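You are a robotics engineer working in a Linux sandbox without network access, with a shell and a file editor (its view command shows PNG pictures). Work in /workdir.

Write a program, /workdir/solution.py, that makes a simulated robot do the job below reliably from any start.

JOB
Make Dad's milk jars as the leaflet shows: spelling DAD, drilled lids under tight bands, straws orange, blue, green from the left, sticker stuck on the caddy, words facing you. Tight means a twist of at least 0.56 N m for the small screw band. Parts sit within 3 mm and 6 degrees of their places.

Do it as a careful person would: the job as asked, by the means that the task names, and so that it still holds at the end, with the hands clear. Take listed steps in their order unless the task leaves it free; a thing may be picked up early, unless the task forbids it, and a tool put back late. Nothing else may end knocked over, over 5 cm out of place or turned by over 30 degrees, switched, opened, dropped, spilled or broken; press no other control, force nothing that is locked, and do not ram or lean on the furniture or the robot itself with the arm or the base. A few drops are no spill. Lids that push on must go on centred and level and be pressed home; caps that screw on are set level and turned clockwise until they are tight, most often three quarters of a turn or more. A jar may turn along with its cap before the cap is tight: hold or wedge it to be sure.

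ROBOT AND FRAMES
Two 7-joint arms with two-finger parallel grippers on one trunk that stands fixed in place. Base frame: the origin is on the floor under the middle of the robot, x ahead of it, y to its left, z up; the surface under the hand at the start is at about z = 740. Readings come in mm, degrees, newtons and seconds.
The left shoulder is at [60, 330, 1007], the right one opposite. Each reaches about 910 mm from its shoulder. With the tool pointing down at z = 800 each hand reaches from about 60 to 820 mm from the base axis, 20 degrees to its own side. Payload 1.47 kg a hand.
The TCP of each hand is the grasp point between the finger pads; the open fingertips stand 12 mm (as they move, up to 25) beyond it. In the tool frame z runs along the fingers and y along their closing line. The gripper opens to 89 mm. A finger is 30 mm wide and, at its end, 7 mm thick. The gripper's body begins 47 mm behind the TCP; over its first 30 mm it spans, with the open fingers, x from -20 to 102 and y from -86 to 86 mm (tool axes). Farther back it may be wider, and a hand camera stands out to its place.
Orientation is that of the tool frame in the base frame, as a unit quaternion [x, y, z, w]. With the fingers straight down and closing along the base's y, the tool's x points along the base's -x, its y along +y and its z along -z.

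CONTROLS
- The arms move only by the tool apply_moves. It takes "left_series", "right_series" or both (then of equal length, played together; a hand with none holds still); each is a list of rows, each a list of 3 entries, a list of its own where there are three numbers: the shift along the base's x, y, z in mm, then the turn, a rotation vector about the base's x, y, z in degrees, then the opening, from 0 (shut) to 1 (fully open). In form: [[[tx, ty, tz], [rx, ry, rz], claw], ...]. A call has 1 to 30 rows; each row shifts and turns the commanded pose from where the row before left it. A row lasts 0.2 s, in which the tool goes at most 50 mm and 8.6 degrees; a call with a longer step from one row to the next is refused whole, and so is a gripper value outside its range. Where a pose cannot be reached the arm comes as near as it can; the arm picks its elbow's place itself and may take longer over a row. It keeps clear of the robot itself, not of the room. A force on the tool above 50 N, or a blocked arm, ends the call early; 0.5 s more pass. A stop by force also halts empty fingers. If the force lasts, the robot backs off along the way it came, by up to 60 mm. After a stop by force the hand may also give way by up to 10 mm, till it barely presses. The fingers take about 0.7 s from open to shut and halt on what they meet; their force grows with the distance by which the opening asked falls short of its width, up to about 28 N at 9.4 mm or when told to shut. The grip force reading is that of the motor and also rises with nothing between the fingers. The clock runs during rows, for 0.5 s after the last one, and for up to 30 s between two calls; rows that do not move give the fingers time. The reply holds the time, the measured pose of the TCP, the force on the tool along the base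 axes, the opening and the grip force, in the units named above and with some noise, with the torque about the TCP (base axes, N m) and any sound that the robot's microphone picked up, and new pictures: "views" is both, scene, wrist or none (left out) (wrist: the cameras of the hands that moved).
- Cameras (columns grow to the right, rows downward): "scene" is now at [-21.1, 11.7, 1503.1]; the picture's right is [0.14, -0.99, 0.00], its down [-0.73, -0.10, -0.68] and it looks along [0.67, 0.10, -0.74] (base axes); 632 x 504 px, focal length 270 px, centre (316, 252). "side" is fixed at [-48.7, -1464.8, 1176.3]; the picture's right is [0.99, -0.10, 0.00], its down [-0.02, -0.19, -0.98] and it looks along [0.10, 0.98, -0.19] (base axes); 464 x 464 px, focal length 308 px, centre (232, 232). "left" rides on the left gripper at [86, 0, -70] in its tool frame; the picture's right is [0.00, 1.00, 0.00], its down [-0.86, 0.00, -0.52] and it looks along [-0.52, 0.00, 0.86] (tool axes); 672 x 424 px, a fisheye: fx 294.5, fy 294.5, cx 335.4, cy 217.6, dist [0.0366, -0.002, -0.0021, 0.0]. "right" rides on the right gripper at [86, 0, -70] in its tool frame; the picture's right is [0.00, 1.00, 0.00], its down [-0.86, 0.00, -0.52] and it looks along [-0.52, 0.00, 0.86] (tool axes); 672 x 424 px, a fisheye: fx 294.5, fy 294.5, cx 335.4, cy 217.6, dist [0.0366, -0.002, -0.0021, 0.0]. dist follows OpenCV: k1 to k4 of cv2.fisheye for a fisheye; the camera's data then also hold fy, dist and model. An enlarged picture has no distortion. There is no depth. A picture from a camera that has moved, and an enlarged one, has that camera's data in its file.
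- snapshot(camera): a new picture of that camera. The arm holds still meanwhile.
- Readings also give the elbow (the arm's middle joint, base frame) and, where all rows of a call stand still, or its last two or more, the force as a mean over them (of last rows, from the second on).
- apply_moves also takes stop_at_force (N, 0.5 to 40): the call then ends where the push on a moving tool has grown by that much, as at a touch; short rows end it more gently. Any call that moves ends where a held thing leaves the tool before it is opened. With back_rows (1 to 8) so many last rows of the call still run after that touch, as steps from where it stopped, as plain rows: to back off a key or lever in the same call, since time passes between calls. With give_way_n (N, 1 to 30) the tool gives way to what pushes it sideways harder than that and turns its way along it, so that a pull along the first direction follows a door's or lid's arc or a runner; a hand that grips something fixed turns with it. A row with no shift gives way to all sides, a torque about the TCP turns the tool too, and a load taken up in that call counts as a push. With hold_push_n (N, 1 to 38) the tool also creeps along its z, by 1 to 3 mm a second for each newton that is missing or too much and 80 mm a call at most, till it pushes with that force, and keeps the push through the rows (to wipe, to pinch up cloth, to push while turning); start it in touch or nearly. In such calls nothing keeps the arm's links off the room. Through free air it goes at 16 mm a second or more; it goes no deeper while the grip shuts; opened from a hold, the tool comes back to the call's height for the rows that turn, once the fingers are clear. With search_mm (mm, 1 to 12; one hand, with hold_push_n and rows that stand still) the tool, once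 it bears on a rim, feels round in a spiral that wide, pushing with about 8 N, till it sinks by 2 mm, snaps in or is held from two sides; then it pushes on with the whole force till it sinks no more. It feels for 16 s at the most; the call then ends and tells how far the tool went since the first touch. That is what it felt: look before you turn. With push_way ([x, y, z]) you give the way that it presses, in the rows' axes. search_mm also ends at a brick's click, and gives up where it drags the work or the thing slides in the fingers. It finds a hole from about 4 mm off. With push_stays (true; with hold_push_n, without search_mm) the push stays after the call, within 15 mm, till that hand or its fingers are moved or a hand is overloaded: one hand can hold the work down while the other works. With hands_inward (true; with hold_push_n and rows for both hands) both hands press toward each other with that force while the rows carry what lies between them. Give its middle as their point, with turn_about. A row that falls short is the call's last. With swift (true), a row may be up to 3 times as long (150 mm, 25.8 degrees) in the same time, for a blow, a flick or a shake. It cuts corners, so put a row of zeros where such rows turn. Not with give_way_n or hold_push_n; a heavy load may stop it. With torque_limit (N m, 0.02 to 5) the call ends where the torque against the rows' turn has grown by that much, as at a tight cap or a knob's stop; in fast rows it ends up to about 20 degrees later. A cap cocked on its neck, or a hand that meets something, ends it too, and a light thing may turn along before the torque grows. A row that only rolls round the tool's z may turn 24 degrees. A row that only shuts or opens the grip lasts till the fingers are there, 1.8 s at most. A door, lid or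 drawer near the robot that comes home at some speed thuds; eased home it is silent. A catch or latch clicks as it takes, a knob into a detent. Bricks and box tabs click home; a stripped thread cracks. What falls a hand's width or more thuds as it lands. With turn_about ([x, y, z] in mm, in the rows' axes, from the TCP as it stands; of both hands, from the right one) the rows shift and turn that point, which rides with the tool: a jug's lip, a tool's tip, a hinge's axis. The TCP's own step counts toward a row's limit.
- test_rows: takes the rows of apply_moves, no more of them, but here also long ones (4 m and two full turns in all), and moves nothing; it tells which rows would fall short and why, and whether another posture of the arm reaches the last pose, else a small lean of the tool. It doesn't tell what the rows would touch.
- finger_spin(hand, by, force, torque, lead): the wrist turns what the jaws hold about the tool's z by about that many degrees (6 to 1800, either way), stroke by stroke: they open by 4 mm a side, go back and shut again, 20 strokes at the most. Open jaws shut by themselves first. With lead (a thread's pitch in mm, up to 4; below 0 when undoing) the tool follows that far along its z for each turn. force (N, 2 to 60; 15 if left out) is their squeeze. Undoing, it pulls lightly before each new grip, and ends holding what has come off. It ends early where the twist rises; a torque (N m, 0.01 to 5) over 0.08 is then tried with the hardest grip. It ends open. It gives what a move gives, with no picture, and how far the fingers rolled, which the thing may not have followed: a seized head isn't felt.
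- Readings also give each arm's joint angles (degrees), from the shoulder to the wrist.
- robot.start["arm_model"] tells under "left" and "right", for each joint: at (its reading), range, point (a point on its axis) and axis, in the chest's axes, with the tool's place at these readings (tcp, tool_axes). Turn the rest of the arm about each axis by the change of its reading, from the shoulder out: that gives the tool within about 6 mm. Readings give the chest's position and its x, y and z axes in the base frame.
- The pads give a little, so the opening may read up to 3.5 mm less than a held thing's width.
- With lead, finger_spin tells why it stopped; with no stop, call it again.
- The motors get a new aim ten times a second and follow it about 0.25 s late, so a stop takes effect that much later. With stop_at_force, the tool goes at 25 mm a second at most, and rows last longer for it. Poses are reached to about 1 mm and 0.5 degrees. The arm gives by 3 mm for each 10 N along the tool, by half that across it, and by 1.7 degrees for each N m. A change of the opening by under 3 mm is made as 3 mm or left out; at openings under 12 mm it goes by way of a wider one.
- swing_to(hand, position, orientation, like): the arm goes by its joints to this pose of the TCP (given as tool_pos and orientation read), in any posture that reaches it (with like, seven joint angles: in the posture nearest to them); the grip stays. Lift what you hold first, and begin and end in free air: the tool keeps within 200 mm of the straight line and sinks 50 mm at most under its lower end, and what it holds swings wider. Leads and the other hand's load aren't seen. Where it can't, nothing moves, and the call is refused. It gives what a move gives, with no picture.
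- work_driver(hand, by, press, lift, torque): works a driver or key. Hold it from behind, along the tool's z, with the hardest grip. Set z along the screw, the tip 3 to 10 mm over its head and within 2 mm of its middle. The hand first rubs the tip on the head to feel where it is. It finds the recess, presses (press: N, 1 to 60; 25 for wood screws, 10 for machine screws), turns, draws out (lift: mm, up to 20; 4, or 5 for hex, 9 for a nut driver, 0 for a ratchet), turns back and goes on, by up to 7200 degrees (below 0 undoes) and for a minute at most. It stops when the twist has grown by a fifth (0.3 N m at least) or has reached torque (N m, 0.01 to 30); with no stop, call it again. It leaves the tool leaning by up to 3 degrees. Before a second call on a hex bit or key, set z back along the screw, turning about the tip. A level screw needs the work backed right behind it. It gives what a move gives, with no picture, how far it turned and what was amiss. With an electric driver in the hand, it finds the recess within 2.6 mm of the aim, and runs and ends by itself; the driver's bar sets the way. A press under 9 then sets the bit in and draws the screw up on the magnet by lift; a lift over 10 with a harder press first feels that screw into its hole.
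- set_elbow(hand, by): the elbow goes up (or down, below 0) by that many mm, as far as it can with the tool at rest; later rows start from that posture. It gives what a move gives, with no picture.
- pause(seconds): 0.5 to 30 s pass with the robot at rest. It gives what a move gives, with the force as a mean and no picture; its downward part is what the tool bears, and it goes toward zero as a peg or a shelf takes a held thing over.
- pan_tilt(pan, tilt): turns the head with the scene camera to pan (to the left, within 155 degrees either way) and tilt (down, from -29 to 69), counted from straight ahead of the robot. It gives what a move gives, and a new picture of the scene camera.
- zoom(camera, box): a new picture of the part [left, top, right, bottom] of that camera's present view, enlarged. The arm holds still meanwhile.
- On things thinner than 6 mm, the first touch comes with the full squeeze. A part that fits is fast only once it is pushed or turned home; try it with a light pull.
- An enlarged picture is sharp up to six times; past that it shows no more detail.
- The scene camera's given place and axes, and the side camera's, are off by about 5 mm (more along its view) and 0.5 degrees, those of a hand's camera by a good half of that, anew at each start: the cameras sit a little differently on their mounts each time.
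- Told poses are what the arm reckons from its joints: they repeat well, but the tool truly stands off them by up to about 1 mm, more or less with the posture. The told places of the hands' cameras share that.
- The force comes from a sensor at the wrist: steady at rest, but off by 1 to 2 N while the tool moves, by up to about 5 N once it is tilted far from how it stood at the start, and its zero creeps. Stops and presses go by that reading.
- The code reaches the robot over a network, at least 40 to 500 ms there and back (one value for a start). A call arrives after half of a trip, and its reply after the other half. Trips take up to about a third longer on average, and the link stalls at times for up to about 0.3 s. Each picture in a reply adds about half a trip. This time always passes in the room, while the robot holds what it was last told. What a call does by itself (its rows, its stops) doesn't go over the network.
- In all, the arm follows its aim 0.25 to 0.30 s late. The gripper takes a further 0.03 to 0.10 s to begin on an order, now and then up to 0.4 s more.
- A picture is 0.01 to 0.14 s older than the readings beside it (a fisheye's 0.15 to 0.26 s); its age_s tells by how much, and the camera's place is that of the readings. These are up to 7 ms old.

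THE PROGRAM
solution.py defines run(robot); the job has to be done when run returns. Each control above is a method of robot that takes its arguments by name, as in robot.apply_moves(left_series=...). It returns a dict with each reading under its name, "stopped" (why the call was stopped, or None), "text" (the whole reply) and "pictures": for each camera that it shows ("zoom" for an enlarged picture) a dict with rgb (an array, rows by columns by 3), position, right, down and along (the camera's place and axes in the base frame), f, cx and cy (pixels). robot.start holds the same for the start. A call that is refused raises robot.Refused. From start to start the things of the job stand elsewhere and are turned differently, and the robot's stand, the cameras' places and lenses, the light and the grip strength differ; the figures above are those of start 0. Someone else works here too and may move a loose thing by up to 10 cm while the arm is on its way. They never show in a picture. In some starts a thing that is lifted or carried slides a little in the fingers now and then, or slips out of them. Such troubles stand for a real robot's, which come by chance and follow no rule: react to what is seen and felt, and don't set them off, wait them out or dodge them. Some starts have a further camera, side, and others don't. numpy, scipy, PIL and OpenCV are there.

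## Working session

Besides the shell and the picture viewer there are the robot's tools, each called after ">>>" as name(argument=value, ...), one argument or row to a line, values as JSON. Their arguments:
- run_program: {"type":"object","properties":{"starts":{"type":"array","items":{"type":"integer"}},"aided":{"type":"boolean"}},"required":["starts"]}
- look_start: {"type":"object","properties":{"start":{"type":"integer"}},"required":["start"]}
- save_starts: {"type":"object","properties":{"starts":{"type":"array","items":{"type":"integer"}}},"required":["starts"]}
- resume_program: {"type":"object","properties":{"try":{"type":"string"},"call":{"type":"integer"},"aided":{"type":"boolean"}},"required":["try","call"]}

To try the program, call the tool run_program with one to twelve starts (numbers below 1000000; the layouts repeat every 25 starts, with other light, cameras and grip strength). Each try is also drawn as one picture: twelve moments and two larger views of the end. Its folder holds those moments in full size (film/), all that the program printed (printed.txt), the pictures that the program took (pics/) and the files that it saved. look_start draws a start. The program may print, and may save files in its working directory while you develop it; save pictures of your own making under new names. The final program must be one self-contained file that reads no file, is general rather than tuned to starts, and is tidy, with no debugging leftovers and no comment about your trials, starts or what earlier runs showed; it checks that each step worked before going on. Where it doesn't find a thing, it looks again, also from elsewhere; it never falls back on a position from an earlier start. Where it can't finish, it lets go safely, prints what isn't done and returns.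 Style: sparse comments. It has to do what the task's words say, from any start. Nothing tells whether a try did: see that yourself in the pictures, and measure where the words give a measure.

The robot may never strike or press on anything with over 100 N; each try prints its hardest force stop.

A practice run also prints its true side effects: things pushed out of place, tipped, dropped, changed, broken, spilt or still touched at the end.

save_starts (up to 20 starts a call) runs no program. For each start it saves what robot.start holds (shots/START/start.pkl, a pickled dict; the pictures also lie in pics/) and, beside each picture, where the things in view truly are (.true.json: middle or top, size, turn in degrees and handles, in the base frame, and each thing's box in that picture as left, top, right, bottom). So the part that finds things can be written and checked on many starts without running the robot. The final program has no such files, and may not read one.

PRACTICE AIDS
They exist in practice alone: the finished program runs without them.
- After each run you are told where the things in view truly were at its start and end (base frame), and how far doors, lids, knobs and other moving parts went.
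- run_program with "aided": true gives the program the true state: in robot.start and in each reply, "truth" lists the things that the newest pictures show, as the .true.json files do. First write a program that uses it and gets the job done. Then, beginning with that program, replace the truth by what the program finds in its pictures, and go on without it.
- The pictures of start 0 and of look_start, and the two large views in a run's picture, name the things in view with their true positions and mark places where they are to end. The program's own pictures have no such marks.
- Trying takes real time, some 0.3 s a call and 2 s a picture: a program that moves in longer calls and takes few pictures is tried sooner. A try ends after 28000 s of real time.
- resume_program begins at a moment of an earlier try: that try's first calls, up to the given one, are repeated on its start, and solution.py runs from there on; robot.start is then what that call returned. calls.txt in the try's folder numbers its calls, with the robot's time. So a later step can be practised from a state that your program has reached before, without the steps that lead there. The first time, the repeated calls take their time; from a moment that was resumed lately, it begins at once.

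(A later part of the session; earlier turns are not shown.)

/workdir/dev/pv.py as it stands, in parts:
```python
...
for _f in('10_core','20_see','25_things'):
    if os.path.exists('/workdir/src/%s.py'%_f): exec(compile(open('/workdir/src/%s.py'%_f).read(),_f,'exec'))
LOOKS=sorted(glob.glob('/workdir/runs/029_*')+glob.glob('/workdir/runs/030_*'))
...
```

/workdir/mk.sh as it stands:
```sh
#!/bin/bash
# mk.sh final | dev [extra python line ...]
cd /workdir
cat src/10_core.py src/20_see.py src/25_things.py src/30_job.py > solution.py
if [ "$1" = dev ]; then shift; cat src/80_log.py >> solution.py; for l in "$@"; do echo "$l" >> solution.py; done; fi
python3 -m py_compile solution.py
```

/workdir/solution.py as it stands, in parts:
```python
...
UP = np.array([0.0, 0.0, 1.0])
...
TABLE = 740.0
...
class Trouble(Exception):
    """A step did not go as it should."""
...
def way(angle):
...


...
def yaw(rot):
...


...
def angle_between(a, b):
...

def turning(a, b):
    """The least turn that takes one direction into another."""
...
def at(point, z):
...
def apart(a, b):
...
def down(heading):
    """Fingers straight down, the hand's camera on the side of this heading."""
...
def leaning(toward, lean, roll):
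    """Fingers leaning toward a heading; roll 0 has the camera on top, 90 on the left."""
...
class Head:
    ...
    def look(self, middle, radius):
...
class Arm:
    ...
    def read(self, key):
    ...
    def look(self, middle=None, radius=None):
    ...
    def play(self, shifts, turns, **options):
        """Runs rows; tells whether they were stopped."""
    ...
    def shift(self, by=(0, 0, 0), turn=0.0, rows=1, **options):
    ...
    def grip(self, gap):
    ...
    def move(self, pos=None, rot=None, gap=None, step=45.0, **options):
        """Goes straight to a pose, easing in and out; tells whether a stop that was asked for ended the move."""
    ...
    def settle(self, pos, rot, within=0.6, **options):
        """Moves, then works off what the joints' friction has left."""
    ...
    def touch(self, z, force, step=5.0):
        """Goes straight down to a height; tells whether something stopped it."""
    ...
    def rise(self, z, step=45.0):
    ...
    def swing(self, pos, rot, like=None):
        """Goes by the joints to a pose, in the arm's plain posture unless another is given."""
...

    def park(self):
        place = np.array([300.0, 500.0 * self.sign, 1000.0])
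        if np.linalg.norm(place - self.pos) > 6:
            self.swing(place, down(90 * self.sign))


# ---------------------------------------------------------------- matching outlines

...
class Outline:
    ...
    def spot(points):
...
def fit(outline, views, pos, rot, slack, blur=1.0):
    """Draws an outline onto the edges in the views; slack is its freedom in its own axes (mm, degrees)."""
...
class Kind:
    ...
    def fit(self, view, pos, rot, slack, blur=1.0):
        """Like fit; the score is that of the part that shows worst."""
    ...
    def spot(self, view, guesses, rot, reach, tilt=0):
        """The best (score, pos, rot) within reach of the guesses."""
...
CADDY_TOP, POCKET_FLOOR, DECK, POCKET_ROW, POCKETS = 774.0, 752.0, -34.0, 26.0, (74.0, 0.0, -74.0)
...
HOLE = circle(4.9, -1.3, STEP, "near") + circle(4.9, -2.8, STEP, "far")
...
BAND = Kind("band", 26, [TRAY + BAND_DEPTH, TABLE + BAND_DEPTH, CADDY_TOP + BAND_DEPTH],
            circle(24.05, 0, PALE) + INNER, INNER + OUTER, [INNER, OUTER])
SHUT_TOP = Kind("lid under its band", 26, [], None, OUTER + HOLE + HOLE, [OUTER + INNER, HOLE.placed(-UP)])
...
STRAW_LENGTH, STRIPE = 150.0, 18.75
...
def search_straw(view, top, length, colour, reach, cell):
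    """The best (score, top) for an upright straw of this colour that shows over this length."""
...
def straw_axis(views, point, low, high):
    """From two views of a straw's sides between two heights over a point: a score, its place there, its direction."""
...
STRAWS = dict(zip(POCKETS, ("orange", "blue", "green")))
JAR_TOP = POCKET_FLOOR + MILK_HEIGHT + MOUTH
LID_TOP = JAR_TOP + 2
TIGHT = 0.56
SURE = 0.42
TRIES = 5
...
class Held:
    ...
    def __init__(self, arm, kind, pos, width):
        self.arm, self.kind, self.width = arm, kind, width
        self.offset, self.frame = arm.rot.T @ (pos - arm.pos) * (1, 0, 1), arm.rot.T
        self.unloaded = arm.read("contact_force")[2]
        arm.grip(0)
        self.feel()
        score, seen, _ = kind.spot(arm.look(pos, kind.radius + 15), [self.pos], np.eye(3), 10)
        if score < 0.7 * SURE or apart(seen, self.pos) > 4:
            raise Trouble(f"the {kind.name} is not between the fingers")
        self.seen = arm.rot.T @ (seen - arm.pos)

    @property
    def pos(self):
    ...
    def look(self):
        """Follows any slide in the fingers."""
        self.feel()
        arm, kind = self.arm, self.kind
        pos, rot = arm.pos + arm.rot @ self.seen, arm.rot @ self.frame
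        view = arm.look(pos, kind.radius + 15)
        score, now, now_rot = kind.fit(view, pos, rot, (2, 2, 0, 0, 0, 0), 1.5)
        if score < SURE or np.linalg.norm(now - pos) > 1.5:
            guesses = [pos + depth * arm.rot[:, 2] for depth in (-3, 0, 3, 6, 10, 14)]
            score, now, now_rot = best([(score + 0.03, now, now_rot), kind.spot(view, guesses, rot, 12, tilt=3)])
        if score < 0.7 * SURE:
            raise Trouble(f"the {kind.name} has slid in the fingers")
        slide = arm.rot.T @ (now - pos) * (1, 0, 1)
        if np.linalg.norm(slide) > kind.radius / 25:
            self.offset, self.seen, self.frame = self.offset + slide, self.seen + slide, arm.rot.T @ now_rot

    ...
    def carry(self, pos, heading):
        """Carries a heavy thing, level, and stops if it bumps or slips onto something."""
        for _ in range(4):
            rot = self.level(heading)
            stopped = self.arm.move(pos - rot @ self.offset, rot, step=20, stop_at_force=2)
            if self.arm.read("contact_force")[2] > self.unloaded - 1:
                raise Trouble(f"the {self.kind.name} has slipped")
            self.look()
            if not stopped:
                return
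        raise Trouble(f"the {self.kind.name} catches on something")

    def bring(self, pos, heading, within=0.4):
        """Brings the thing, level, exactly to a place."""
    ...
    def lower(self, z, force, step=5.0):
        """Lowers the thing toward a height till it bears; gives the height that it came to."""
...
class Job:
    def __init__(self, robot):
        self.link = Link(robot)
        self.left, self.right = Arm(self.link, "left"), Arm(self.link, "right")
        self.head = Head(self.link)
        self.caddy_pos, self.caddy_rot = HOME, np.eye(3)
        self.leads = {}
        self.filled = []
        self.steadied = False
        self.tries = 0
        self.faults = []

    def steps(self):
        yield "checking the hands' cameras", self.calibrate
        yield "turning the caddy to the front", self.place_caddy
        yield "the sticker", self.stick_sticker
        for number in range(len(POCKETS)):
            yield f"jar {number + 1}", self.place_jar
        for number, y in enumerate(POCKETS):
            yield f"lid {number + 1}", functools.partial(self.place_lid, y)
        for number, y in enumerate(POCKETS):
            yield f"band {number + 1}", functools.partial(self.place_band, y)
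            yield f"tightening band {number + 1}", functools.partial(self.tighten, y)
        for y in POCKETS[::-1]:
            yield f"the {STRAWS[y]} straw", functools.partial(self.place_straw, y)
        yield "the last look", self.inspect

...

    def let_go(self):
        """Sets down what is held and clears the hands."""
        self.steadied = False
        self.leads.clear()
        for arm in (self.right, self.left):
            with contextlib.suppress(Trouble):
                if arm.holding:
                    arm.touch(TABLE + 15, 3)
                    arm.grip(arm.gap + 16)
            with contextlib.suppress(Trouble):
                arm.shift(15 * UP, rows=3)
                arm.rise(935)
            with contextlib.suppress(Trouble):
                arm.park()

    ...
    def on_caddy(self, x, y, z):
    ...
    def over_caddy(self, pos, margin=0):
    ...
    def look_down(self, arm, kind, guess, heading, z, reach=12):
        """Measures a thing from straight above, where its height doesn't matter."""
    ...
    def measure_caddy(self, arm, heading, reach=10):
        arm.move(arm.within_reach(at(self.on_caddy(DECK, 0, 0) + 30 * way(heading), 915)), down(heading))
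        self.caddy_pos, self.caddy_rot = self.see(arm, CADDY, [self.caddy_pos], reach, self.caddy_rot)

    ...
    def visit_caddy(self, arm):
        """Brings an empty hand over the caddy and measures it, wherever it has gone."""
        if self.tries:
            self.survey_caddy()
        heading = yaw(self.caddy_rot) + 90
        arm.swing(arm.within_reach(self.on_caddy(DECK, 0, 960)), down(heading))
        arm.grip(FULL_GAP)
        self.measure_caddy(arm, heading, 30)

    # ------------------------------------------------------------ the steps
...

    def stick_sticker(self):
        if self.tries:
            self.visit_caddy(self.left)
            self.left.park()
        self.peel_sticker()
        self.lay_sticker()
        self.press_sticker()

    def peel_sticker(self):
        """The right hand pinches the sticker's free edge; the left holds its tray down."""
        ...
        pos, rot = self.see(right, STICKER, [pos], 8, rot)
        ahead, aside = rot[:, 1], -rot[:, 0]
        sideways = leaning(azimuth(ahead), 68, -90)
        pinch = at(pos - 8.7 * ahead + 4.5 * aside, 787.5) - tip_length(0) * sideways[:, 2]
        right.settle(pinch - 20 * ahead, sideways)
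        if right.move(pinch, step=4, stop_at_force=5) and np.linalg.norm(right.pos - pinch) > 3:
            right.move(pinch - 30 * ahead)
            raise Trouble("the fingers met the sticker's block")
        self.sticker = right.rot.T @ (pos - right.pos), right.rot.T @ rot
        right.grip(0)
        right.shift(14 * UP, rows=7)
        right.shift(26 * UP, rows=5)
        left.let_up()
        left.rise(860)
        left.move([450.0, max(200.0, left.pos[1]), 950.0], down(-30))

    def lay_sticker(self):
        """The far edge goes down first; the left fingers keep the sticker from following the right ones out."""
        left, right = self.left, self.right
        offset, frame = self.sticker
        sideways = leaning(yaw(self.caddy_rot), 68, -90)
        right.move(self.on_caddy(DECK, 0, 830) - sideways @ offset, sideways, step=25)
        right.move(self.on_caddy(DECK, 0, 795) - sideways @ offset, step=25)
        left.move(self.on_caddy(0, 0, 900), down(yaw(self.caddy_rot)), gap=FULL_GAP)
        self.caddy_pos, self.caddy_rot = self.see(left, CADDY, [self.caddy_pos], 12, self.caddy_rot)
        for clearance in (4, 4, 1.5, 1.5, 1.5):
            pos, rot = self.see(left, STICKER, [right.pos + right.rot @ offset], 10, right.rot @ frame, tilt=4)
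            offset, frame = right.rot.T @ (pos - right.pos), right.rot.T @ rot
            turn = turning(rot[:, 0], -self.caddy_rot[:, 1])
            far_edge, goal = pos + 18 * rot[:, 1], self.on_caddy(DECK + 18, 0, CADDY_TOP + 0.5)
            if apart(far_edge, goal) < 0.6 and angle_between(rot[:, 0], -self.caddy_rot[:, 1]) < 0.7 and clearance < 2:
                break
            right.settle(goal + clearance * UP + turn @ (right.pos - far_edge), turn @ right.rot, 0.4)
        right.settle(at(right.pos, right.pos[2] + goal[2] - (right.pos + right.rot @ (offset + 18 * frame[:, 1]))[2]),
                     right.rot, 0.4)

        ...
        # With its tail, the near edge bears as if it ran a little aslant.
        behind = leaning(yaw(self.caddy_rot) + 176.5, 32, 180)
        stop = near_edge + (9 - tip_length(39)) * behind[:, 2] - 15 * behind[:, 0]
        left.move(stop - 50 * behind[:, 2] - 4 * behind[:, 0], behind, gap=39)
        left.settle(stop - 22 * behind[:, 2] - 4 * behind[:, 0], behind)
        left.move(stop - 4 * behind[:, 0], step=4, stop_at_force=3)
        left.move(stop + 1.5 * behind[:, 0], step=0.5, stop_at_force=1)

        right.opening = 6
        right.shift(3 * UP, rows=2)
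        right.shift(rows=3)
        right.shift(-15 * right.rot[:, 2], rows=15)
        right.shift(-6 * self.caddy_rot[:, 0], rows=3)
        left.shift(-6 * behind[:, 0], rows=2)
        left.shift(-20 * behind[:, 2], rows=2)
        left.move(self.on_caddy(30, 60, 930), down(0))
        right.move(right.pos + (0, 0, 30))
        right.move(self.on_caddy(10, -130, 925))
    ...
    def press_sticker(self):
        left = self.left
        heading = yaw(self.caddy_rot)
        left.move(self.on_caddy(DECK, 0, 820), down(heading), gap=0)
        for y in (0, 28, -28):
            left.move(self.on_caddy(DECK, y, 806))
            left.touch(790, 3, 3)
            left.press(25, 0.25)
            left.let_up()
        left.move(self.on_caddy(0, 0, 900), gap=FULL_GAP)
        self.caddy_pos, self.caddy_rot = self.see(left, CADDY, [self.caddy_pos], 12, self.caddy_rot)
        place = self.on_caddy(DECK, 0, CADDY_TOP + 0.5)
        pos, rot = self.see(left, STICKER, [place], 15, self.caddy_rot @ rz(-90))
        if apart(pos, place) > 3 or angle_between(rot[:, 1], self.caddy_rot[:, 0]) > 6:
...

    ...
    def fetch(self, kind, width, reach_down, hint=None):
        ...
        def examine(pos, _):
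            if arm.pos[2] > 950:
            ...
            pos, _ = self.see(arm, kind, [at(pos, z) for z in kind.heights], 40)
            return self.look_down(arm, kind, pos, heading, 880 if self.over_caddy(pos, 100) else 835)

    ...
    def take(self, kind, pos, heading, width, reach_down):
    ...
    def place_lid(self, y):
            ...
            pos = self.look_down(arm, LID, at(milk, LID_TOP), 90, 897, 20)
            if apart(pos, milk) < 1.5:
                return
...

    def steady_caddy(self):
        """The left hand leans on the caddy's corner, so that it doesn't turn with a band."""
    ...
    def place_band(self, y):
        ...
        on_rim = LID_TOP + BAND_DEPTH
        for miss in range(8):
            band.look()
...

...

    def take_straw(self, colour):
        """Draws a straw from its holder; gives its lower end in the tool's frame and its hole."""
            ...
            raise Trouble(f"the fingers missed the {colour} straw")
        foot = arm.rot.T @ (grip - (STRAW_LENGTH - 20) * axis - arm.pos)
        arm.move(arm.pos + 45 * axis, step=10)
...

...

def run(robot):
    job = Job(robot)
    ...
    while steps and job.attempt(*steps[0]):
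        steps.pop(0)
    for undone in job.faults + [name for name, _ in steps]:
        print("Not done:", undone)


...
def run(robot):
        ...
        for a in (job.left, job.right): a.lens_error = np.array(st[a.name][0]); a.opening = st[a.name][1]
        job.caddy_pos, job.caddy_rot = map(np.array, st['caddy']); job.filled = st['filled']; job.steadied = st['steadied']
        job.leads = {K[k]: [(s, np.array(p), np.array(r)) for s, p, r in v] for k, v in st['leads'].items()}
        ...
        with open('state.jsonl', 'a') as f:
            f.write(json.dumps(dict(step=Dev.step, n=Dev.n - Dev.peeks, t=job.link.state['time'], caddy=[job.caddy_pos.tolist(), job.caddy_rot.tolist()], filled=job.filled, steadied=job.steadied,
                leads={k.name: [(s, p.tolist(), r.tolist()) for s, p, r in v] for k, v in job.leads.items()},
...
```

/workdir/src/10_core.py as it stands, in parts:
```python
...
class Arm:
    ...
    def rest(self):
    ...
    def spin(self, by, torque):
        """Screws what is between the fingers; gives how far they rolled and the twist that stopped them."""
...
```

```bash
cd /workdir && cat > dev/ed.py <<'EOF'
def sub(p,*pairs):
    s=open(p).read()
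    for a,b in pairs:
        assert s.count(a)==1,(p,s.count(a),a)
        s=s.replace(a,b)
    open(p,'w').write(s)
def between(p,a,b,new):
    s=open(p).read(); assert s.count(a)==1,(s.count(a),a); i=s.index(a); j=s.index(b,i+1) if b else len(s)
    open(p,'w').write(s[:i]+new+s[j:])
C,S,T,J,L=['/workdir/src/%s.py'%n for n in ('10_core','20_see','25_things','30_job','80_log')]
EOF
python3 - <<'EOF'
exec(open('/workdir/dev/ed.py').read())
between(C,'    def park(self):',None,'''    def park(self):
        place = np.array([300.0, 500.0 * self.sign, 1000.0])
        if self.kept is not None:
            self.move([450.0, 280.0 * self.sign, self.pos[2]], step=30)
        elif np.linalg.norm(place - self.pos) > 6:
            self.swing(place, down(90 * self.sign))
''')
sub(J,
('''        score, seen, _ = kind.spot(arm.look(pos, kind.radius + 15), [self.pos], np.eye(3), 10)
''','''        score, seen, _ = kind.spot(arm.look(pos, kind.radius + 15), [self.pos], np.eye(3), 10, depth=0.5)
'''),
('''        self.seen = arm.rot.T @ (seen - arm.pos)
''','''        self.seen = arm.rot.T @ (seen - arm.pos)
        self.offset[1] = self.seen[1]
'''),
('''        arm, kind = self.arm, self.kind
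        pos, rot = arm.pos''','''        arm, kind = self.arm, self.kind
        arm.rest()
        pos, rot = arm.pos'''),
('''            if self.arm.read("contact_force")[2] > self.unloaded - 1:
''','''            self.arm.rest()
            if self.arm.read("contact_force")[2] > self.unloaded - 0.6:
'''),
('''        self.offset, self.frame = arm.rot.T @ (pos - arm.pos) * (1, 0, 1), arm.rot.T
''','''        arm.rest()
        self.offset, self.frame = arm.rot.T @ (pos - arm.pos) * (1, 0, 1), arm.rot.T
'''),
('''        self.steadied = False
        self.tries = 0
''','''        self.steadied = False
        self.turned = 0.0
        self.tries = 0
'''),
('''        yield "the sticker", self.stick_sticker
''','''        yield "laying the sticker", self.lay_sticker
        yield "pressing the sticker on", self.press_sticker
'''),
('''30 * way(heading), 915)), down(heading))''','''30 * way(heading), 928)), down(heading))'''),
('''    def stick_sticker(self):
        if self.tries:
            self.visit_caddy(self.left)
            self.left.park()
        self.peel_sticker()
        self.lay_sticker()
        self.press_sticker()

''',''),
('''        self.sticker = right.rot.T @ (pos - right.pos), right.rot.T @ rot
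        right.grip(0)
''','''        right.rest()
        right.kept = right.rot.T @ (pos - right.pos), right.rot.T @ rot
        right.grip(0)
'''),
('''        offset, frame = self.sticker
''','''        if self.tries:
            self.visit_caddy(left)
            left.park()
        if right.kept is None:
            self.peel_sticker()
        offset, frame = right.kept
'''),
('''        for clearance in (4, 4, 1.5, 1.5, 1.5):
            pos, rot''','''        for clearance in (4, 4, 1.5, 1.5, 1.5):
            right.rest()
            pos, rot'''),
('''        right.opening = 6
''','''        right.opening, right.kept = 6, None
'''),
('''        left = self.left
        heading = yaw(self.caddy_rot)
''','''        left = self.left
        if self.tries:
            self.visit_caddy(left)
        heading = yaw(self.caddy_rot)
'''),
('''880 if self.over_caddy(pos, 100) else 835)''','''880 if self.over_caddy(pos, 100) else 809)'''),
('''            if apart(pos, milk) < 1.5:''','''            if apart(pos, milk) < 1.1:'''),
)
between(J,'    def let_go(self):','    # -----','''    def let_go(self, for_good=False):
        """Sets down what is held, but for a sticker or straw that is kept for the next try, and clears the hands."""
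        self.steadied = False
        self.leads.clear()
        for arm in (self.right, self.left):
            if for_good or not arm.holding:
                arm.kept = None
            with contextlib.suppress(Trouble):
                if arm.holding and arm.kept is None:
                    self.set_down(arm)
            with contextlib.suppress(Trouble):
                arm.shift(15 * UP, rows=3)
                arm.rise(935)
            with contextlib.suppress(Trouble):
                arm.park()

    def set_down(self, arm):
        if arm is self.right and arm.gap < 58 and self.over_caddy(arm.pos, 40):
            arm.rise(897)
            arm.move(self.on_caddy(DECK, -200, 897), step=30)
        arm.touch(TABLE + 15, 3)
        arm.grip(arm.gap + 16)

''')
between(J,'        for miss in range(8):','    def take_straw','''        self.turned = 0.0
        for miss in range(20):
            if miss % 6 == 0:
                band.bring(at(lid, on_rim + 8), 90, 2)
                band.look()
            spiral = 0.4 * np.sqrt(miss + (miss > 0)) * way(137.5 * miss)
            band.bring(at(lid, on_rim + 3) + spiral, 90, 0.3)
            if band.lower(on_rim - 13, 3, 2) < on_rim - 5:
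                return
            arm.shift(3 * UP)
        raise Trouble("the band doesn't go over the lid")

    def tighten(self, y):
        arm = self.right
        if self.tries:
            self.steady_caddy()
            arm.swing(self.on_caddy(POCKET_ROW, y, 930), down(90))
            top = self.look_down(arm, BAND, self.on_caddy(POCKET_ROW, y, LID_TOP + 4), 90, 897)
            self.take(BAND, top, 90, 51.2, 10.7).lower(LID_TOP - 2, 3, 2)
        try:
            rolled, twist = arm.spin(720, 0.8)
            self.turned += rolled
            if twist and self.turned < 200:
                self.turned -= arm.spin(-self.turned - 30, 0.8)[0]
                raise Trouble("the band jammed on its thread")
            if twist < TIGHT:
                raise Trouble("the band isn't tight")
            # The jar turns with the band as far as its pocket lets it: then back to the middle of its play.
            slack = arm.read("torque")[2]
            arm.grip(0)
            for _ in range(14):
                arm.shift(turn=-1.5)
                if arm.read("torque")[2] - slack > 0.3:
                    break
            arm.shift(turn=6.3, rows=2)
        finally:
            arm.grip(66)
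        arm.rise(900)

''')
between(J,'        foot = arm.rot.T @ (grip -','def run(robot)','''        arm.kept = arm.rot.T @ (grip - (STRAW_LENGTH - 20) * axis - arm.pos)
        arm.move(arm.pos + 45 * axis, step=10)
        arm.move(arm.pos + (-90, 0, 60), step=25)

    def place_straw(self, y):
        arm = self.left
        if self.steadied:
            self.let_go()
        if self.tries:
            self.visit_caddy(self.right)
            self.right.park()
            if arm.kept is None and self.straw_stands(y):
                return
        if arm.kept is None:
            self.take_straw(STRAWS[y])
        slanted = leaning(-80, 15, 180)
        hole = self.on_caddy(POCKET_ROW, y, LID_TOP)
        arm.move(self.on_caddy(POCKET_ROW, 200, LID_TOP + 25) - slanted @ arm.kept, slanted, step=30)
        arm.move(hole + 22 * UP - slanted @ arm.kept, step=30)
        for _ in range(8):
            hole, place, axis = self.sight_straw(hole)
            turn = turning(axis, UP)
            arm.settle(hole + turn @ (arm.pos - place), turn @ arm.rot, 0.4, arm.rot.T @ (place - arm.pos))
            if apart(hole, place) < 1.5 and angle_between(axis, UP) < 1.5:
                above = arm.pos
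                if not (arm.touch(above[2] - 14, 1.5) or arm.touch(above[2] - 32, 1.5, 1.5)):
                    break
                arm.move(above)
        else:
            raise Trouble("the straw doesn't go into the hole")
        if not arm.touch(above[2] - 104, 1.5):
            arm.touch(above[2] - 126, 1.5, 1.5)
        arm.kept = None
        arm.grip(30)
        arm.rise(arm.pos[2] + 45)
        if not self.straw_stands(y):
            raise Trouble("the straw doesn't stand in its jar")

    def sight_straw(self, hole):
        """The hole, where the straw points at its height and the straw's direction, as the hand and the head see them."""
        if not self.left.holding:
            raise Trouble("the straw is not in the hand")
        views = [self.left.look(hole + 30 * UP, 60), self.head.look(hole + 45 * UP, 85)]
        for view in views:
            score, seen, _ = SHUT_TOP.spot(view, [hole + UP], np.eye(3), 25, depth=0)
            if score < 0.7 * SURE:
                raise Trouble("the lid's hole doesn't show")
            _, seen, _ = fit(HOLE, [view], seen - UP, np.eye(3), (0.5, 0.5, 0, 0, 0, 0), 0.5)
            if view is views[0]:
                hole = seen
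            view.origin += hole - seen
        score, place, axis = straw_axis(views, hole, 28, 95)
        if score < SURE:
            raise Trouble("the straw doesn't show in the hand")
        return hole, place, axis

    def straw_stands(self, y):
        top = self.on_caddy(POCKET_ROW, y, STRAW_TOP)
        return search_straw(self.head.look(top - 30 * UP, 85), top, 40, STRAWS[y], 20, 1.0)[0] > 0.15

    def inspect(self):
        self.left.park()
        self.right.park()
        for y in POCKETS:
            if not self.straw_stands(y):
                self.faults.append(f"the {STRAWS[y]} straw doesn't stand in its jar")


''')
sub(J,("LID_TOP = JAR_TOP + 2\n","LID_TOP = JAR_TOP + 2\nSTRAW_TOP = POCKET_FLOOR + 5 + STRAW_LENGTH\n"),
('''        steps.pop(0)
''','''        steps.pop(0)
    if steps:
        job.let_go(for_good=True)
'''))
sub(L,("job.filled = st['filled'];","job.filled = st['filled']; job.turned = st.get('turned', 0);"),("filled=job.filled,","filled=job.filled, turned=job.turned,"))
EOF
./mk.sh dev && grep -n "def let_go" -A32 solution.py | head -5
```

```text
789:    def let_go(self, for_good=False):
790-        """Sets down what is held, but for a sticker or straw that is kept for the next try, and clears the hands."""
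791-        self.steadied = False
792-        self.leads.clear()
793-        for arm in (self.right, self.left):
```

```bash
cd /workdir && ./mk.sh dev "TRIES=2" "UNTIL='jar 2'"
```

```text
(no output)
```

>>> run_program(
  starts=[2,7,13,19],
  aided=true,
)

```text
start 2: the program ran to its end; ended at 318 s after 172 calls; force stops 0; side effects: none; picture: runs/039_start2/film.png
truly, at the start (base frame, mm): oak jar caddy middle [538.0, 27.0, 757.0], turned -147.0 degrees; small mason jar middle [587.0, 326.0, 793.0], turned -87.0 degrees; small drilled lid middle [650.0, -172.0, 759.0], turned -91.0 degrees; striped straw middle [753.0, 315.0, 825.0], turned -87.0 degrees; small mason jar middle [607.0, 234.0, 793.0], turned -87.0 degrees; small drilled lid middle [648.0, -264.0, 759.0], turned -91.0 degrees; striped straw middle [746.0, 435.0, 825.0], turned -87.0 degrees; small mason jar middle [607.0, 412.0, 793.0], turned -85.0 degrees; small drilled lid middle [646.0, -356.0, 759.0], turned -91.0 degrees; striped straw middle [750.0, 375.0, 825.0], turned -87.0 degrees; speech bubble sticker middle [558.0, -246.0, 786.0], turned -91.0 degrees; small screw band middle [737.0, -174.0, 753.0], turned -91.0 degrees; small screw band middle [733.0, -358.0, 753.0], turned -91.0 degrees; small screw band middle [735.0, -266.0, 753.0], turned -91.0 degrees; lid tray middle [643.0, -267.0, 763.0], turned -91.0 degrees
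truly, at the end (base frame, mm): oak jar caddy middle [428.0, -7.0, 757.0], turned -90.0 degrees; small mason jar middle [587.0, 326.0, 793.0], turned -87.0 degrees; small drilled lid middle [650.0, -172.0, 759.0], turned -91.0 degrees; striped straw middle [753.0, 315.0, 825.0], turned -87.0 degrees; small mason jar middle [607.0, 234.0, 793.0], turned -87.0 degrees; small drilled lid middle [648.0, -264.0, 759.0], turned -91.0 degrees; striped straw middle [746.0, 435.0, 825.0], turned -87.0 degrees; small mason jar middle [454.0, -80.0, 799.0], turned -91.0 degrees; small drilled lid middle [646.0, -356.0, 759.0], turned -91.0 degrees; striped straw middle [750.0, 375.0, 825.0], turned -87.0 degrees; speech bubble sticker middle [396.0, -8.0, 774.0], turned -89.0 degrees; small screw band middle [737.0, -174.0, 753.0], turned -91.0 degrees; small screw band middle [733.0, -358.0, 753.0], turned -91.0 degrees; small screw band middle [735.0, -266.0, 753.0], turned -91.0 degrees; lid tray middle [643.0, -267.0, 763.0], turned -91.0 degrees
.6  806.81] yaw 0.0 tilt 0.0 true [607.0, 412.0] yaw -85 tilt 0 z [746.0, 841.0]
#130 389s place_jar.examine_jar read_label 0.80 D yaw -174.7
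#134 401s place_jar.look_down.see jar 0.65 [608.27 411.53 806.01] yaw 0.0 tilt 0.0 true [607.0, 412.0] yaw -85 tilt 0 z [746.0, 841.0]
#139 407s place_jar.see jar 0.62 [608.55 411.82 805.41] yaw 0.0 tilt 0.0 true [607.0, 412.0] yaw -85 tilt 0 z [746.0, 841.0]
#140 411s    place_jar left [608.3, 411.4, 815.5] F [0.3, -0.5, -0.1] T [0.04, 0.02, 0.01] gap 71.4 
#144 419s place_jar.__init__ jar 0.55 [609.71 411.97 804.98] yaw 0.0 tilt 0.0 true [608.0, 412.0] yaw -85 tilt 0 z [746.0, 841.0]
#147 436s    place_jar.carry left [439.5, 411.7, 834.0] F [0.1, -0.4, -2.2] T [0.04, 0.01, 0.01] gap 54.3 
#149 440s place_jar.carry held jar [-0.15 -1.3  10.7 ] slide [0. 0. 0.] tilt 0.1 pos [440.85 411.88 823.2 ] true [439.0, 413.0] yaw -85 tilt 0 z [764.0, 859.0]
#150 456s    place_jar.carry left [394.1, 183.5, 833.5] F [0.3, -0.6, -2.3] T [0.09, 0.02, 0.0] gap 54.3 
#152 460s place_jar.carry held jar [-0.15 -1.3  10.7 ] slide [0. 0. 0.] tilt 0.1 pos [395.4  183.97 822.8 ] true [394.0, 185.0] yaw -90 tilt 0 z [764.0, 859.0]
#153 462s    place_jar.carry left [393.6, 184.1, 852.3] F [0.3, -0.3, -2.0] T [0.03, 0.03, 0.01] gap 54.3 
#155 466s place_jar.carry held jar [-0.15 -1.3  10.7 ] slide [0. 0. 0.] tilt 0.1 pos [394.8  184.29 841.1 ] true [393.0, 185.0] yaw -90 tilt 0 z [782.0, 877.0]
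#156 483s    place_jar.carry left [393.2, -79.1, 851.9] F [0.3, -0.4, -2.2] T [0.04, 0.03, 0.01] gap 54.3 
#158 486s place_jar.carry held jar [-0.15 -1.3  10.7 ] slide [0. 0. 0.] tilt 0.1 pos [394.48 -78.81 841.3 ] true [393.0, -78.0] yaw -90 tilt 0 z [782.0, 877.0]
#159 488s place_jar.see caddy 0.64 [429.35  -6.34 773.46] yaw -0.1 tilt 0.0 true [428.0, -7.0] yaw -90 tilt 0 z [740.0, 774.0]
#160 494s    place_jar.carry left [454.9, -80.6, 850.8] F [0.4, -0.2, -2.6] T [0.0, 0.03, 0.01] gap 54.3 
#162 497s place_jar.carry held jar [-0.15 -1.3  10.7 ] slide [0. 0. 0.] tilt 0.1 pos [455.97 -80.38 840.3 ] true [454.0, -79.0] yaw -90 tilt 0 z [781.0, 876.0]
#170 514s    place_jar.lower left [453.4, -81.5, 821.7] F [0.4, -0.4, -2.1] T [0.03, 0.03, 0.02] gap 54.3 stopped in row 10 (left hand): the force on the tool changed by as muc
#172 517s END [] ['jar 2', 'jar 3', 'lid 1', 'lid 2', 'lid 3', 'band 1', 'tightening band 1', 'band 2', 'tightening band 2', 'band 3', 'tightening band 3', 'the green straw', 'the blue straw', 'the orange straw', 'the last look']

start 7: the program ran to its end; ended at 272 s after 166 calls; force stops 0; side effects: none; picture: runs/039_start7/film.png
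truly, at the start (base frame, mm): oak jar caddy middle [528.0, 10.0, 757.0], turned 29.0 degrees; small mason jar middle [591.0, 309.0, 793.0], turned -92.0 degrees; small drilled lid middle [660.0, -185.0, 759.0], turned -90.0 degrees; striped straw middle [755.0, 283.0, 825.0], turned -92.0 degrees; small mason jar middle [602.0, 216.0, 793.0], turned -92.0 degrees; small drilled lid middle [660.0, -277.0, 759.0], turned -90.0 degrees; striped straw middle [760.0, 402.0, 825.0], turned -92.0 degrees; small mason jar middle [547.0, 407.0, 793.0], turned 123.0 degrees; small drilled lid middle [660.0, -369.0, 759.0], turned -90.0 degrees; striped straw middle [757.0, 342.0, 825.0], turned -92.0 degrees; speech bubble sticker middle [570.0, -260.0, 786.0], turned -90.0 degrees; small screw band middle [747.0, -185.0, 753.0], turned -90.0 degrees; small screw band middle [747.0, -369.0, 753.0], turned -90.0 degrees; small screw band middle [747.0, -277.0, 753.0], turned -90.0 degrees; jar tray middle [651.0, 307.0, 760.0], turned -92.0 degrees
truly, at the end (base frame, mm): oak jar caddy middle [428.0, -5.0, 757.0], turned -90.0 degrees; small mason jar middle [591.0, 309.0, 793.0], turned -92.0 degrees; small drilled lid middle [660.0, -185.0, 759.0], turned -90.0 degrees; striped straw middle [755.0, 282.0, 825.0], turned -92.0 degrees; small mason jar middle [453.0, -6.0, 799.0], turned -91.0 degrees; small drilled lid middle [660.0, -277.0, 759.0], turned -90.0 degrees; striped straw middle [760.0, 402.0, 825.0], turned -92.0 degrees; small mason jar middle [547.0, 407.0, 793.0], turned 123.0 degrees; small drilled lid middle [660.0, -369.0, 759.0], turned -90.0 degrees; striped straw middle [757.0, 342.0, 825.0], turned -92.0 degrees; speech bubble sticker middle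 [396.0, -6.0, 774.0], turned -89.0 degrees; small screw band middle [747.0, -185.0, 753.0], turned -90.0 degrees; small screw band middle [747.0, -369.0, 753.0], turned -90.0 degrees; small screw band middle [747.0, -277.0, 753.0], turned -90.0 degrees; lid tray middle [655.0, -280.0, 763.0], turned -90.0 degrees; jar tray middle [651.0, 307.0, 760.0], turned -92.0 degrees
 0.59 [600.96 216.37 806.41] yaw 0.0 tilt 0.0 true [602.0, 216.0] yaw -92 tilt 0 z [746.0, 841.0]
#130 384s place_jar.examine_jar read_label 0.81 A yaw 176.8
#133 389s place_jar.look_down.see jar 0.62 [602.13 216.67 806.86] yaw 0.0 tilt 0.0 true [602.0, 216.0] yaw -92 tilt 0 z [746.0, 841.0]
#136 393s place_jar.see jar 0.43 [602.06 216.5  805.85] yaw 0.0 tilt 0.0 true [602.0, 216.0] yaw -92 tilt 0 z [746.0, 841.0]
#137 397s    place_jar left [601.8, 216.2, 816.5] F [-0.2, -0.2, 0.1] T [0.02, -0.04, 0.01] gap 72.0 
#141 405s place_jar.__init__ jar 0.39 [602.38 216.54 805.27] yaw 0.0 tilt 0.0 true [602.0, 216.0] yaw -93 tilt 0 z [746.0, 841.0]
#144 422s    place_jar.carry left [439.2, 216.2, 834.2] F [0.0, -0.1, -2.1] T [0.01, -0.01, 0.0] gap 54.4 
#146 425s place_jar.carry held jar [ 0.5   0.49 11.7 ] slide [0. 0. 0.] tilt 0.1 pos [440.06 216.77 822.5 ] true [440.0, 216.0] yaw -93 tilt 0 z [764.0, 859.0]
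#147 430s    place_jar.carry left [395.8, 184.7, 835.3] F [0.0, -0.1, -2.1] T [0.02, 0.0, 0.01] gap 54.4 
#149 433s place_jar.carry held jar [ 0.5   0.49 11.7 ] slide [0. 0. 0.] tilt 0.1 pos [395.88 185.51 823.5 ] true [396.0, 184.0] yaw -90 tilt 0 z [764.0, 860.0]
#150 435s    place_jar.carry left [394.8, 184.6, 852.5] F [0.1, -0.1, -2.2] T [0.02, 0.01, 0.01] gap 54.4 
#152 438s place_jar.carry held jar [ 0.5   0.49 11.7 ] slide [0. 0. 0.] tilt 0.1 pos [395.3 185.2 840.6] true [395.0, 184.0] yaw -90 tilt 0 z [782.0, 877.0]
#153 452s    place_jar.carry left [394.6, -5.1, 852.7] F [0.1, 0.0, -2.4] T [0.0, -0.02, 0.0] gap 54.4 
#155 455s place_jar.carry held jar [ 0.5   0.49 11.7 ] slide [0. 0. 0.] tilt 0.1 pos [395.2  -4.4 841.1] true [395.0, -5.0] yaw -90 tilt 0 z [782.0, 877.0]
#156 457s place_jar.see caddy 0.76 [428.07  -5.2  774.05] yaw -0.5 tilt 0.0 true [428.0, -5.0] yaw -90 tilt 0 z [740.0, 774.0]
#157 462s    place_jar.carry left [453.4, -5.8, 852.9] F [0.0, 0.0, -2.2] T [0.0, -0.02, 0.01] gap 54.4 
#159 465s place_jar.carry held jar [ 0.5   0.49 11.7 ] slide [0. 0. 0.] tilt 0.1 pos [453.6  -5.5 841.3] true [453.0, -6.0] yaw -90 tilt 0 z [782.0, 877.0]
#164 477s    place_jar.lower left [453.1, -5.6, 822.9] F [0.3, -0.1, -2.0] T [0.02, 0.0, 0.01] gap 54.4 stopped in row 10 (left hand): the force on the tool changed by as muc
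#166 480s END [] ['jar 2', 'jar 3', 'lid 1', 'lid 2', 'lid 3', 'band 1', 'tightening band 1', 'band 2', 'tightening band 2', 'band 3', 'tightening band 3', 'the green straw', 'the blue straw', 'the orange straw', 'the last look']

start 13: the program ran to its end; ended at 266 s after 179 calls; force stops 0; side effects: none; picture: runs/039_start13/film.png
truly, at the start (base frame, mm): oak jar caddy middle [670.0, 10.0, 757.0], turned 178.0 degrees; small mason jar middle [581.0, 302.0, 793.0], turned -95.0 degrees; small drilled lid middle [653.0, -197.0, 759.0], turned -89.0 degrees; striped straw middle [744.0, 268.0, 825.0], turned -95.0 degrees; small mason jar middle [588.0, 208.0, 793.0], turned -95.0 degrees; small drilled lid middle [654.0, -289.0, 759.0], turned -89.0 degrees; striped straw middle [754.0, 387.0, 825.0], turned -95.0 degrees; small mason jar middle [556.0, 415.0, 793.0], turned 5.0 degrees; small drilled lid middle [655.0, -381.0, 759.0], turned -89.0 degrees; striped straw middle [749.0, 328.0, 825.0], turned -95.0 degrees; speech bubble sticker middle [564.0, -274.0, 786.0], turned -89.0 degrees; small screw band middle [740.0, -196.0, 753.0], turned -89.0 degrees; small screw band middle [742.0, -380.0, 753.0], turned -89.0 degrees; small screw band middle [741.0, -288.0, 753.0], turned -89.0 degrees; lid tray middle [649.0, -292.0, 763.0], turned -89.0 degrees
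truly, at the end (base frame, mm): oak jar caddy middle [428.0, -6.0, 757.0], turned -90.0 degrees; small mason jar middle [581.0, 302.0, 793.0], turned -95.0 degrees; small drilled lid middle [653.0, -197.0, 759.0], turned -89.0 degrees; striped straw middle [744.0, 268.0, 825.0], turned -95.0 degrees; small mason jar middle [454.0, -6.0, 799.0], turned -90.0 degrees; small drilled lid middle [654.0, -289.0, 759.0], turned -89.0 degrees; striped straw middle [754.0, 387.0, 825.0], turned -95.0 degrees; small mason jar middle [556.0, 415.0, 793.0], turned 5.0 degrees; small drilled lid middle [655.0, -381.0, 759.0], turned -89.0 degrees; striped straw middle [749.0, 328.0, 825.0], turned -95.0 degrees; speech bubble sticker middle [396.0, -6.0, 774.0], turned -87.0 degrees; small screw band middle [740.0, -196.0, 753.0], turned -89.0 degrees; small screw band middle [742.0, -380.0, 753.0], turned -89.0 degrees; small screw band middle [741.0, -288.0, 753.0], turned -89.0 degrees; lid tray middle [649.0, -292.0, 763.0], turned -89.0 degrees; jar tray middle [641.0, 297.0, 760.0], turned -95.0 degrees
587.88 208.56 806.4 ] yaw 0.0 tilt 0.0 true [588.0, 208.0] yaw -95 tilt 0 z [746.0, 841.0]
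#142 360s place_jar.examine_jar read_label 0.85 A yaw 174.9
#146 371s place_jar.look_down.see jar 0.61 [588.82 208.95 805.94] yaw 0.0 tilt 0.0 true [588.0, 208.0] yaw -95 tilt 0 z [746.0, 841.0]
#149 374s place_jar.see jar 0.62 [588.71 208.34 805.83] yaw 0.0 tilt 0.0 true [588.0, 208.0] yaw -95 tilt 0 z [746.0, 841.0]
#150 378s    place_jar left [589.3, 208.7, 815.9] F [0.0, 0.7, 0.0] T [-0.1, -0.01, 0.01] gap 71.4 
#154 384s place_jar.__init__ jar 0.55 [589.68 208.39 805.4 ] yaw 0.0 tilt 0.0 true [589.0, 208.0] yaw -95 tilt 0 z [746.0, 841.0]
#157 399s    place_jar.carry left [440.0, 208.1, 833.9] F [-0.6, 0.7, -2.3] T [-0.1, -0.1, 0.01] gap 54.3 
#159 402s place_jar.carry held jar [-0.31 -0.2  11.2 ] slide [0. 0. 0.] tilt 0.1 pos [440.4 208.8 822.7] true [440.0, 208.0] yaw -95 tilt 0 z [764.0, 859.0]
#160 406s    place_jar.carry left [393.0, 185.4, 834.2] F [0.0, 0.5, -2.3] T [-0.07, 0.0, 0.0] gap 54.3 
#162 408s place_jar.carry held jar [-0.31 -0.2  11.2 ] slide [0. 0. 0.] tilt 0.1 pos [393.52 185.73 823.  ] true [393.0, 184.0] yaw -90 tilt 0 z [764.0, 859.0]
#163 411s    place_jar.carry left [393.8, 184.2, 852.3] F [0.0, 1.0, -2.5] T [-0.14, 0.0, 0.01] gap 54.3 
#165 413s place_jar.carry held jar [-0.31 -0.2  11.2 ] slide [0. 0. 0.] tilt 0.1 pos [393.82 184.63 840.9 ] true [394.0, 184.0] yaw -90 tilt 0 z [782.0, 877.0]
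#166 426s    place_jar.carry left [394.3, -4.6, 852.5] F [-0.1, 1.2, -2.4] T [-0.18, -0.02, 0.0] gap 54.3 
#168 428s place_jar.carry held jar [-0.31 -0.2  11.2 ] slide [0. 0. 0.] tilt 0.1 pos [394.5   -4.25 841.3 ] true [394.0, -6.0] yaw -90 tilt 0 z [782.0, 878.0]
#169 429s place_jar.see caddy 0.74 [428.1   -4.74 774.03] yaw -0.2 tilt 0.0 true [428.0, -6.0] yaw -90 tilt 0 z [740.0, 774.0]
#170 434s    place_jar.carry left [453.9, -6.0, 851.8] F [-0.4, 1.0, -2.8] T [-0.15, -0.06, 0.0] gap 54.3 
#172 437s place_jar.carry held jar [-0.31 -0.2  11.2 ] slide [0. 0. 0.] tilt 0.1 pos [454.22  -5.67 840.8 ] true [454.0, -7.0] yaw -90 tilt 0 z [782.0, 877.0]
#177 446s    place_jar.lower left [454.4, -5.0, 822.3] F [0.1, -0.1, -2.3] T [0.01, 0.0, 0.01] gap 54.3 stopped in row 10 (left hand): the force on the tool changed by as muc
#179 449s END [] ['jar 2', 'jar 3', 'lid 1', 'lid 2', 'lid 3', 'band 1', 'tightening band 1', 'band 2', 'tightening band 2', 'band 3', 'tightening band 3', 'the green straw', 'the blue straw', 'the orange straw', 'the last look']

start 19: the program ran to its end; ended at 426 s after 247 calls; force stops 0; side effects: none; picture: runs/039_start19/film.png
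truly, at the start (base frame, mm): oak jar caddy middle [603.0, -77.0, 757.0], turned -95.0 degrees; small mason jar middle [594.0, 215.0, 793.0], turned -89.0 degrees; small drilled lid middle [659.0, -278.0, 759.0], turned -92.0 degrees; striped straw middle [760.0, 196.0, 825.0], turned -89.0 degrees; small mason jar middle [610.0, 122.0, 793.0], turned -89.0 degrees; small drilled lid middle [655.0, -370.0, 759.0], turned -92.0 degrees; striped straw middle [758.0, 316.0, 825.0], turned -89.0 degrees; small mason jar middle [603.0, 308.0, 793.0], turned -89.0 degrees; small drilled lid middle [652.0, -462.0, 759.0], turned -92.0 degrees; striped straw middle [759.0, 256.0, 825.0], turned -89.0 degrees; speech bubble sticker middle [565.0, -351.0, 786.0], turned -92.0 degrees; small screw band middle [746.0, -281.0, 753.0], turned -92.0 degrees; small screw band middle [739.0, -465.0, 753.0], turned -92.0 degrees; small screw band middle [742.0, -373.0, 753.0], turned -92.0 degrees; jar tray middle [655.0, 215.0, 760.0], turned -89.0 degrees
truly, at the end (base frame, mm): oak jar caddy middle [417.0, -8.0, 757.0], turned -84.0 degrees; small mason jar middle [450.0, -78.0, 799.0], turned -83.0 degrees; small drilled lid middle [659.0, -278.0, 759.0], turned -92.0 degrees; striped straw middle [760.0, 196.0, 825.0], turned -89.0 degrees; small mason jar middle [493.0, 122.0, 800.0], turned -89.0 degrees; small drilled lid middle [655.0, -370.0, 759.0], turned -92.0 degrees; striped straw middle [758.0, 316.0, 825.0], turned -89.0 degrees; small mason jar middle [603.0, 308.0, 793.0], turned -89.0 degrees; small drilled lid middle [652.0, -462.0, 759.0], turned -92.0 degrees; striped straw middle [759.0, 256.0, 825.0], turned -89.0 degrees; speech bubble sticker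 middle [384.0, -12.0, 774.0], turned -82.0 degrees; small screw band middle [746.0, -281.0, 753.0], turned -92.0 degrees; small screw band middle [739.0, -465.0, 753.0], turned -92.0 degrees; small screw band middle [742.0, -373.0, 753.0], turned -92.0 degrees; lid tray middle [650.0, -373.0, 763.0], turned -92.0 degrees; jar tray middle [655.0, 215.0, 760.0], turned -89.0 degrees
 805.99] yaw 0.0 tilt 0.0 true [594.0, 215.0] yaw -89 tilt 0 z [746.0, 841.0]
#206 569s place_jar.examine_jar read_label 0.72 D yaw -179.7
#210 581s place_jar.look_down.see jar 0.63 [592.72 214.24 806.21] yaw 0.0 tilt 0.0 true [594.0, 215.0] yaw -89 tilt 0 z [746.0, 841.0]
#215 587s place_jar.see jar 0.68 [592.99 214.27 805.98] yaw 0.0 tilt 0.0 true [594.0, 215.0] yaw -89 tilt 0 z [746.0, 841.0]
#216 591s    place_jar left [593.2, 214.2, 815.5] F [-0.1, 0.4, -0.6] T [-0.04, -0.02, 0.0] gap 72.0 
#220 599s place_jar.__init__ jar 0.56 [592.47 213.72 805.77] yaw 0.0 tilt 0.0 true [594.0, 215.0] yaw -89 tilt 0 z [746.0, 841.0]
#223 615s    place_jar.carry left [440.9, 214.4, 833.5] F [0.1, 0.4, -2.6] T [-0.04, 0.04, 0.0] gap 54.4 
#225 618s place_jar.carry held jar [-0.03  0.99 10.8 ] slide [0. 0. 0.] tilt 0.1 pos [440.1  214.64 822.6 ] true [441.0, 215.0] yaw -89 tilt 0 z [764.0, 859.0]
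#226 626s    place_jar.carry left [361.8, 178.1, 833.8] F [-0.1, 0.3, -2.7] T [-0.03, 0.0, 0.0] gap 54.4 
#228 630s place_jar.carry held jar [-0.03  0.99 10.8 ] slide [0. 0. 0.] tilt 0.1 pos [360.93 178.14 823.4 ] true [362.0, 178.0] yaw -84 tilt 0 z [764.0, 860.0]
#229 633s    place_jar.carry left [363.5, 177.7, 852.2] F [-0.3, 0.1, -2.7] T [-0.01, -0.04, 0.0] gap 54.4 
#231 636s place_jar.carry held jar [-0.03  0.99 10.8 ] slide [0. 0. 0.] tilt 0.1 pos [362.17 177.84 841.1 ] true [363.0, 178.0] yaw -84 tilt 0 z [782.0, 877.0]
#232 655s    place_jar.carry left [390.2, -84.0, 851.5] F [-0.2, 0.1, -2.7] T [0.0, -0.03, 0.0] gap 54.4 
#234 658s place_jar.carry held jar [-0.03  0.99 10.8 ] slide [0. 0. 0.] tilt 0.1 pos [389.07 -84.07 840.9 ] true [390.0, -84.0] yaw -83 tilt 0 z [782.0, 877.0]
#235 660s place_jar.see caddy 0.67 [415.21  -7.17 774.31] yaw 6.2 tilt 0.0 true [417.0, -8.0] yaw -84 tilt 0 z [740.0, 774.0]
#236 665s    place_jar.carry left [450.2, -78.7, 852.0] F [-0.3, 0.3, -2.7] T [-0.04, -0.05, 0.01] gap 54.4 
#238 668s place_jar.carry held jar [-0.03  0.99 10.8 ] slide [0. 0. 0.] tilt 0.1 pos [449.16 -78.76 841.2 ] true [450.0, -79.0] yaw -84 tilt 0 z [782.0, 877.0]
#245 684s    place_jar.lower left [450.1, -78.3, 821.9] F [-0.2, 0.2, -2.8] T [-0.01, -0.04, 0.0] gap 54.4 stopped in row 10 (left hand): the force on the tool changed by as muc
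#247 687s END [] ['jar 2', 'jar 3', 'lid 1', 'lid 2', 'lid 3', 'band 1', 'tightening band 1', 'band 2', 'tightening band 2', 'band 3', 'tightening band 3', 'the green straw', 'the blue straw', 'the orange straw', 'the last look']
```

```bash
cd /workdir; for r in runs/039_*; do echo $r; grep -E "=====|TROUBLE|END|press_sticker.see|SOUND" $r/printed.txt | cut -c1-200; done
```

```text
runs/039_start13
#3 3s ===== checking the hands' cameras time 1.4
#15 23s ===== turning the caddy to the front time 23.6
#40 69s ===== laying the sticker time 62.8
#114 314s ===== pressing the sticker on time 167.8
#133 347s press_sticker.see caddy 0.86 [427.37  -4.84 773.72] yaw -0.2 tilt 0.0 true [428.0, -6.0] yaw -90 tilt 0 z [740.0, 774.0]
#134 348s press_sticker.see sticker 0.84 [395.81  -4.91 773.54] yaw -87.4 tilt 0.0 true [396.0, -6.0] yaw -87 tilt 0 z [774.0, 775.0]
#134 348s ===== jar 1 time 193.3
#179 449s END [] ['jar 2', 'jar 3', 'lid 1', 'lid 2', 'lid 3', 'band 1', 'tightening band 1', 'band 2', 'tightening band 2', 'band 3', 'tightening band 3', 'the green straw', 'the blue straw', 'the or
runs/039_start19
#3 3s ===== checking the hands' cameras time 2.4
#15 22s ===== turning the caddy to the front time 25.3
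#40 66s ===== laying the sticker time 67.5
#123 385s ===== pressing the sticker on time 205.0
#142 425s press_sticker.see caddy 0.88 [426.36  -6.35 774.04] yaw 0.2 tilt 0.0 true [428.0, -7.0] yaw -90 tilt 0 z [740.0, 774.0]
#143 426s press_sticker.see sticker 0.82 [393.57  -7.65 774.46] yaw -87.8 tilt 0.0 true [395.0, -8.0] yaw -88 tilt 0 z [774.0, 775.0]
#143 426s ===== jar 1 time 237.5
#183 526s TROUBLE place_jar.carry the jar catches on something
#247 687s END [] ['jar 2', 'jar 3', 'lid 1', 'lid 2', 'lid 3', 'band 1', 'tightening band 1', 'band 2', 'tightening band 2', 'band 3', 'tightening band 3', 'the green straw', 'the blue straw', 'the or
runs/039_start2
#3 3s ===== checking the hands' cameras time 2.3
#15 26s ===== turning the caddy to the front time 28.1
#40 73s ===== laying the sticker time 71.6
#102 337s ===== pressing the sticker on time 180.8
#121 373s press_sticker.see caddy 0.87 [428.78  -5.66 773.52] yaw -0.1 tilt 0.0 true [428.0, -7.0] yaw -90 tilt 0 z [740.0, 774.0]
#122 375s press_sticker.see sticker 0.83 [397.01  -6.31 773.43] yaw -89.4 tilt 0.0 true [396.0, -8.0] yaw -89 tilt 0 z [774.0, 775.0]
#122 375s ===== jar 1 time 211.1
#172 517s END [] ['jar 2', 'jar 3', 'lid 1', 'lid 2', 'lid 3', 'band 1', 'tightening band 1', 'band 2', 'tightening band 2', 'band 3', 'tightening band 3', 'the green straw', 'the blue straw', 'the or
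runs/039_start7
#3 3s ===== checking the hands' cameras time 1.9
#15 23s ===== turning the caddy to the front time 23.8
#40 73s ===== laying the sticker time 65.2
#102 333s ===== pressing the sticker on time 167.8
#121 369s press_sticker.see caddy 0.86 [428.57  -5.05 774.24] yaw -0.4 tilt 0.0 true [428.0, -5.0] yaw -90 tilt 0 z [740.0, 774.0]
#122 370s press_sticker.see sticker 0.83 [396.77  -4.89 774.36] yaw -89.0 tilt 0.0 true [396.0, -6.0] yaw -89 tilt 0 z [774.0, 775.0]
#122 370s ===== jar 1 time 196.7
#166 480s END [] ['jar 2', 'jar 3', 'lid 1', 'lid 2', 'lid 3', 'band 1', 'tightening band 1', 'band 2', 'tightening band 2', 'band 3', 'tightening band 3', 'the green straw', 'the blue straw', 'the or
```

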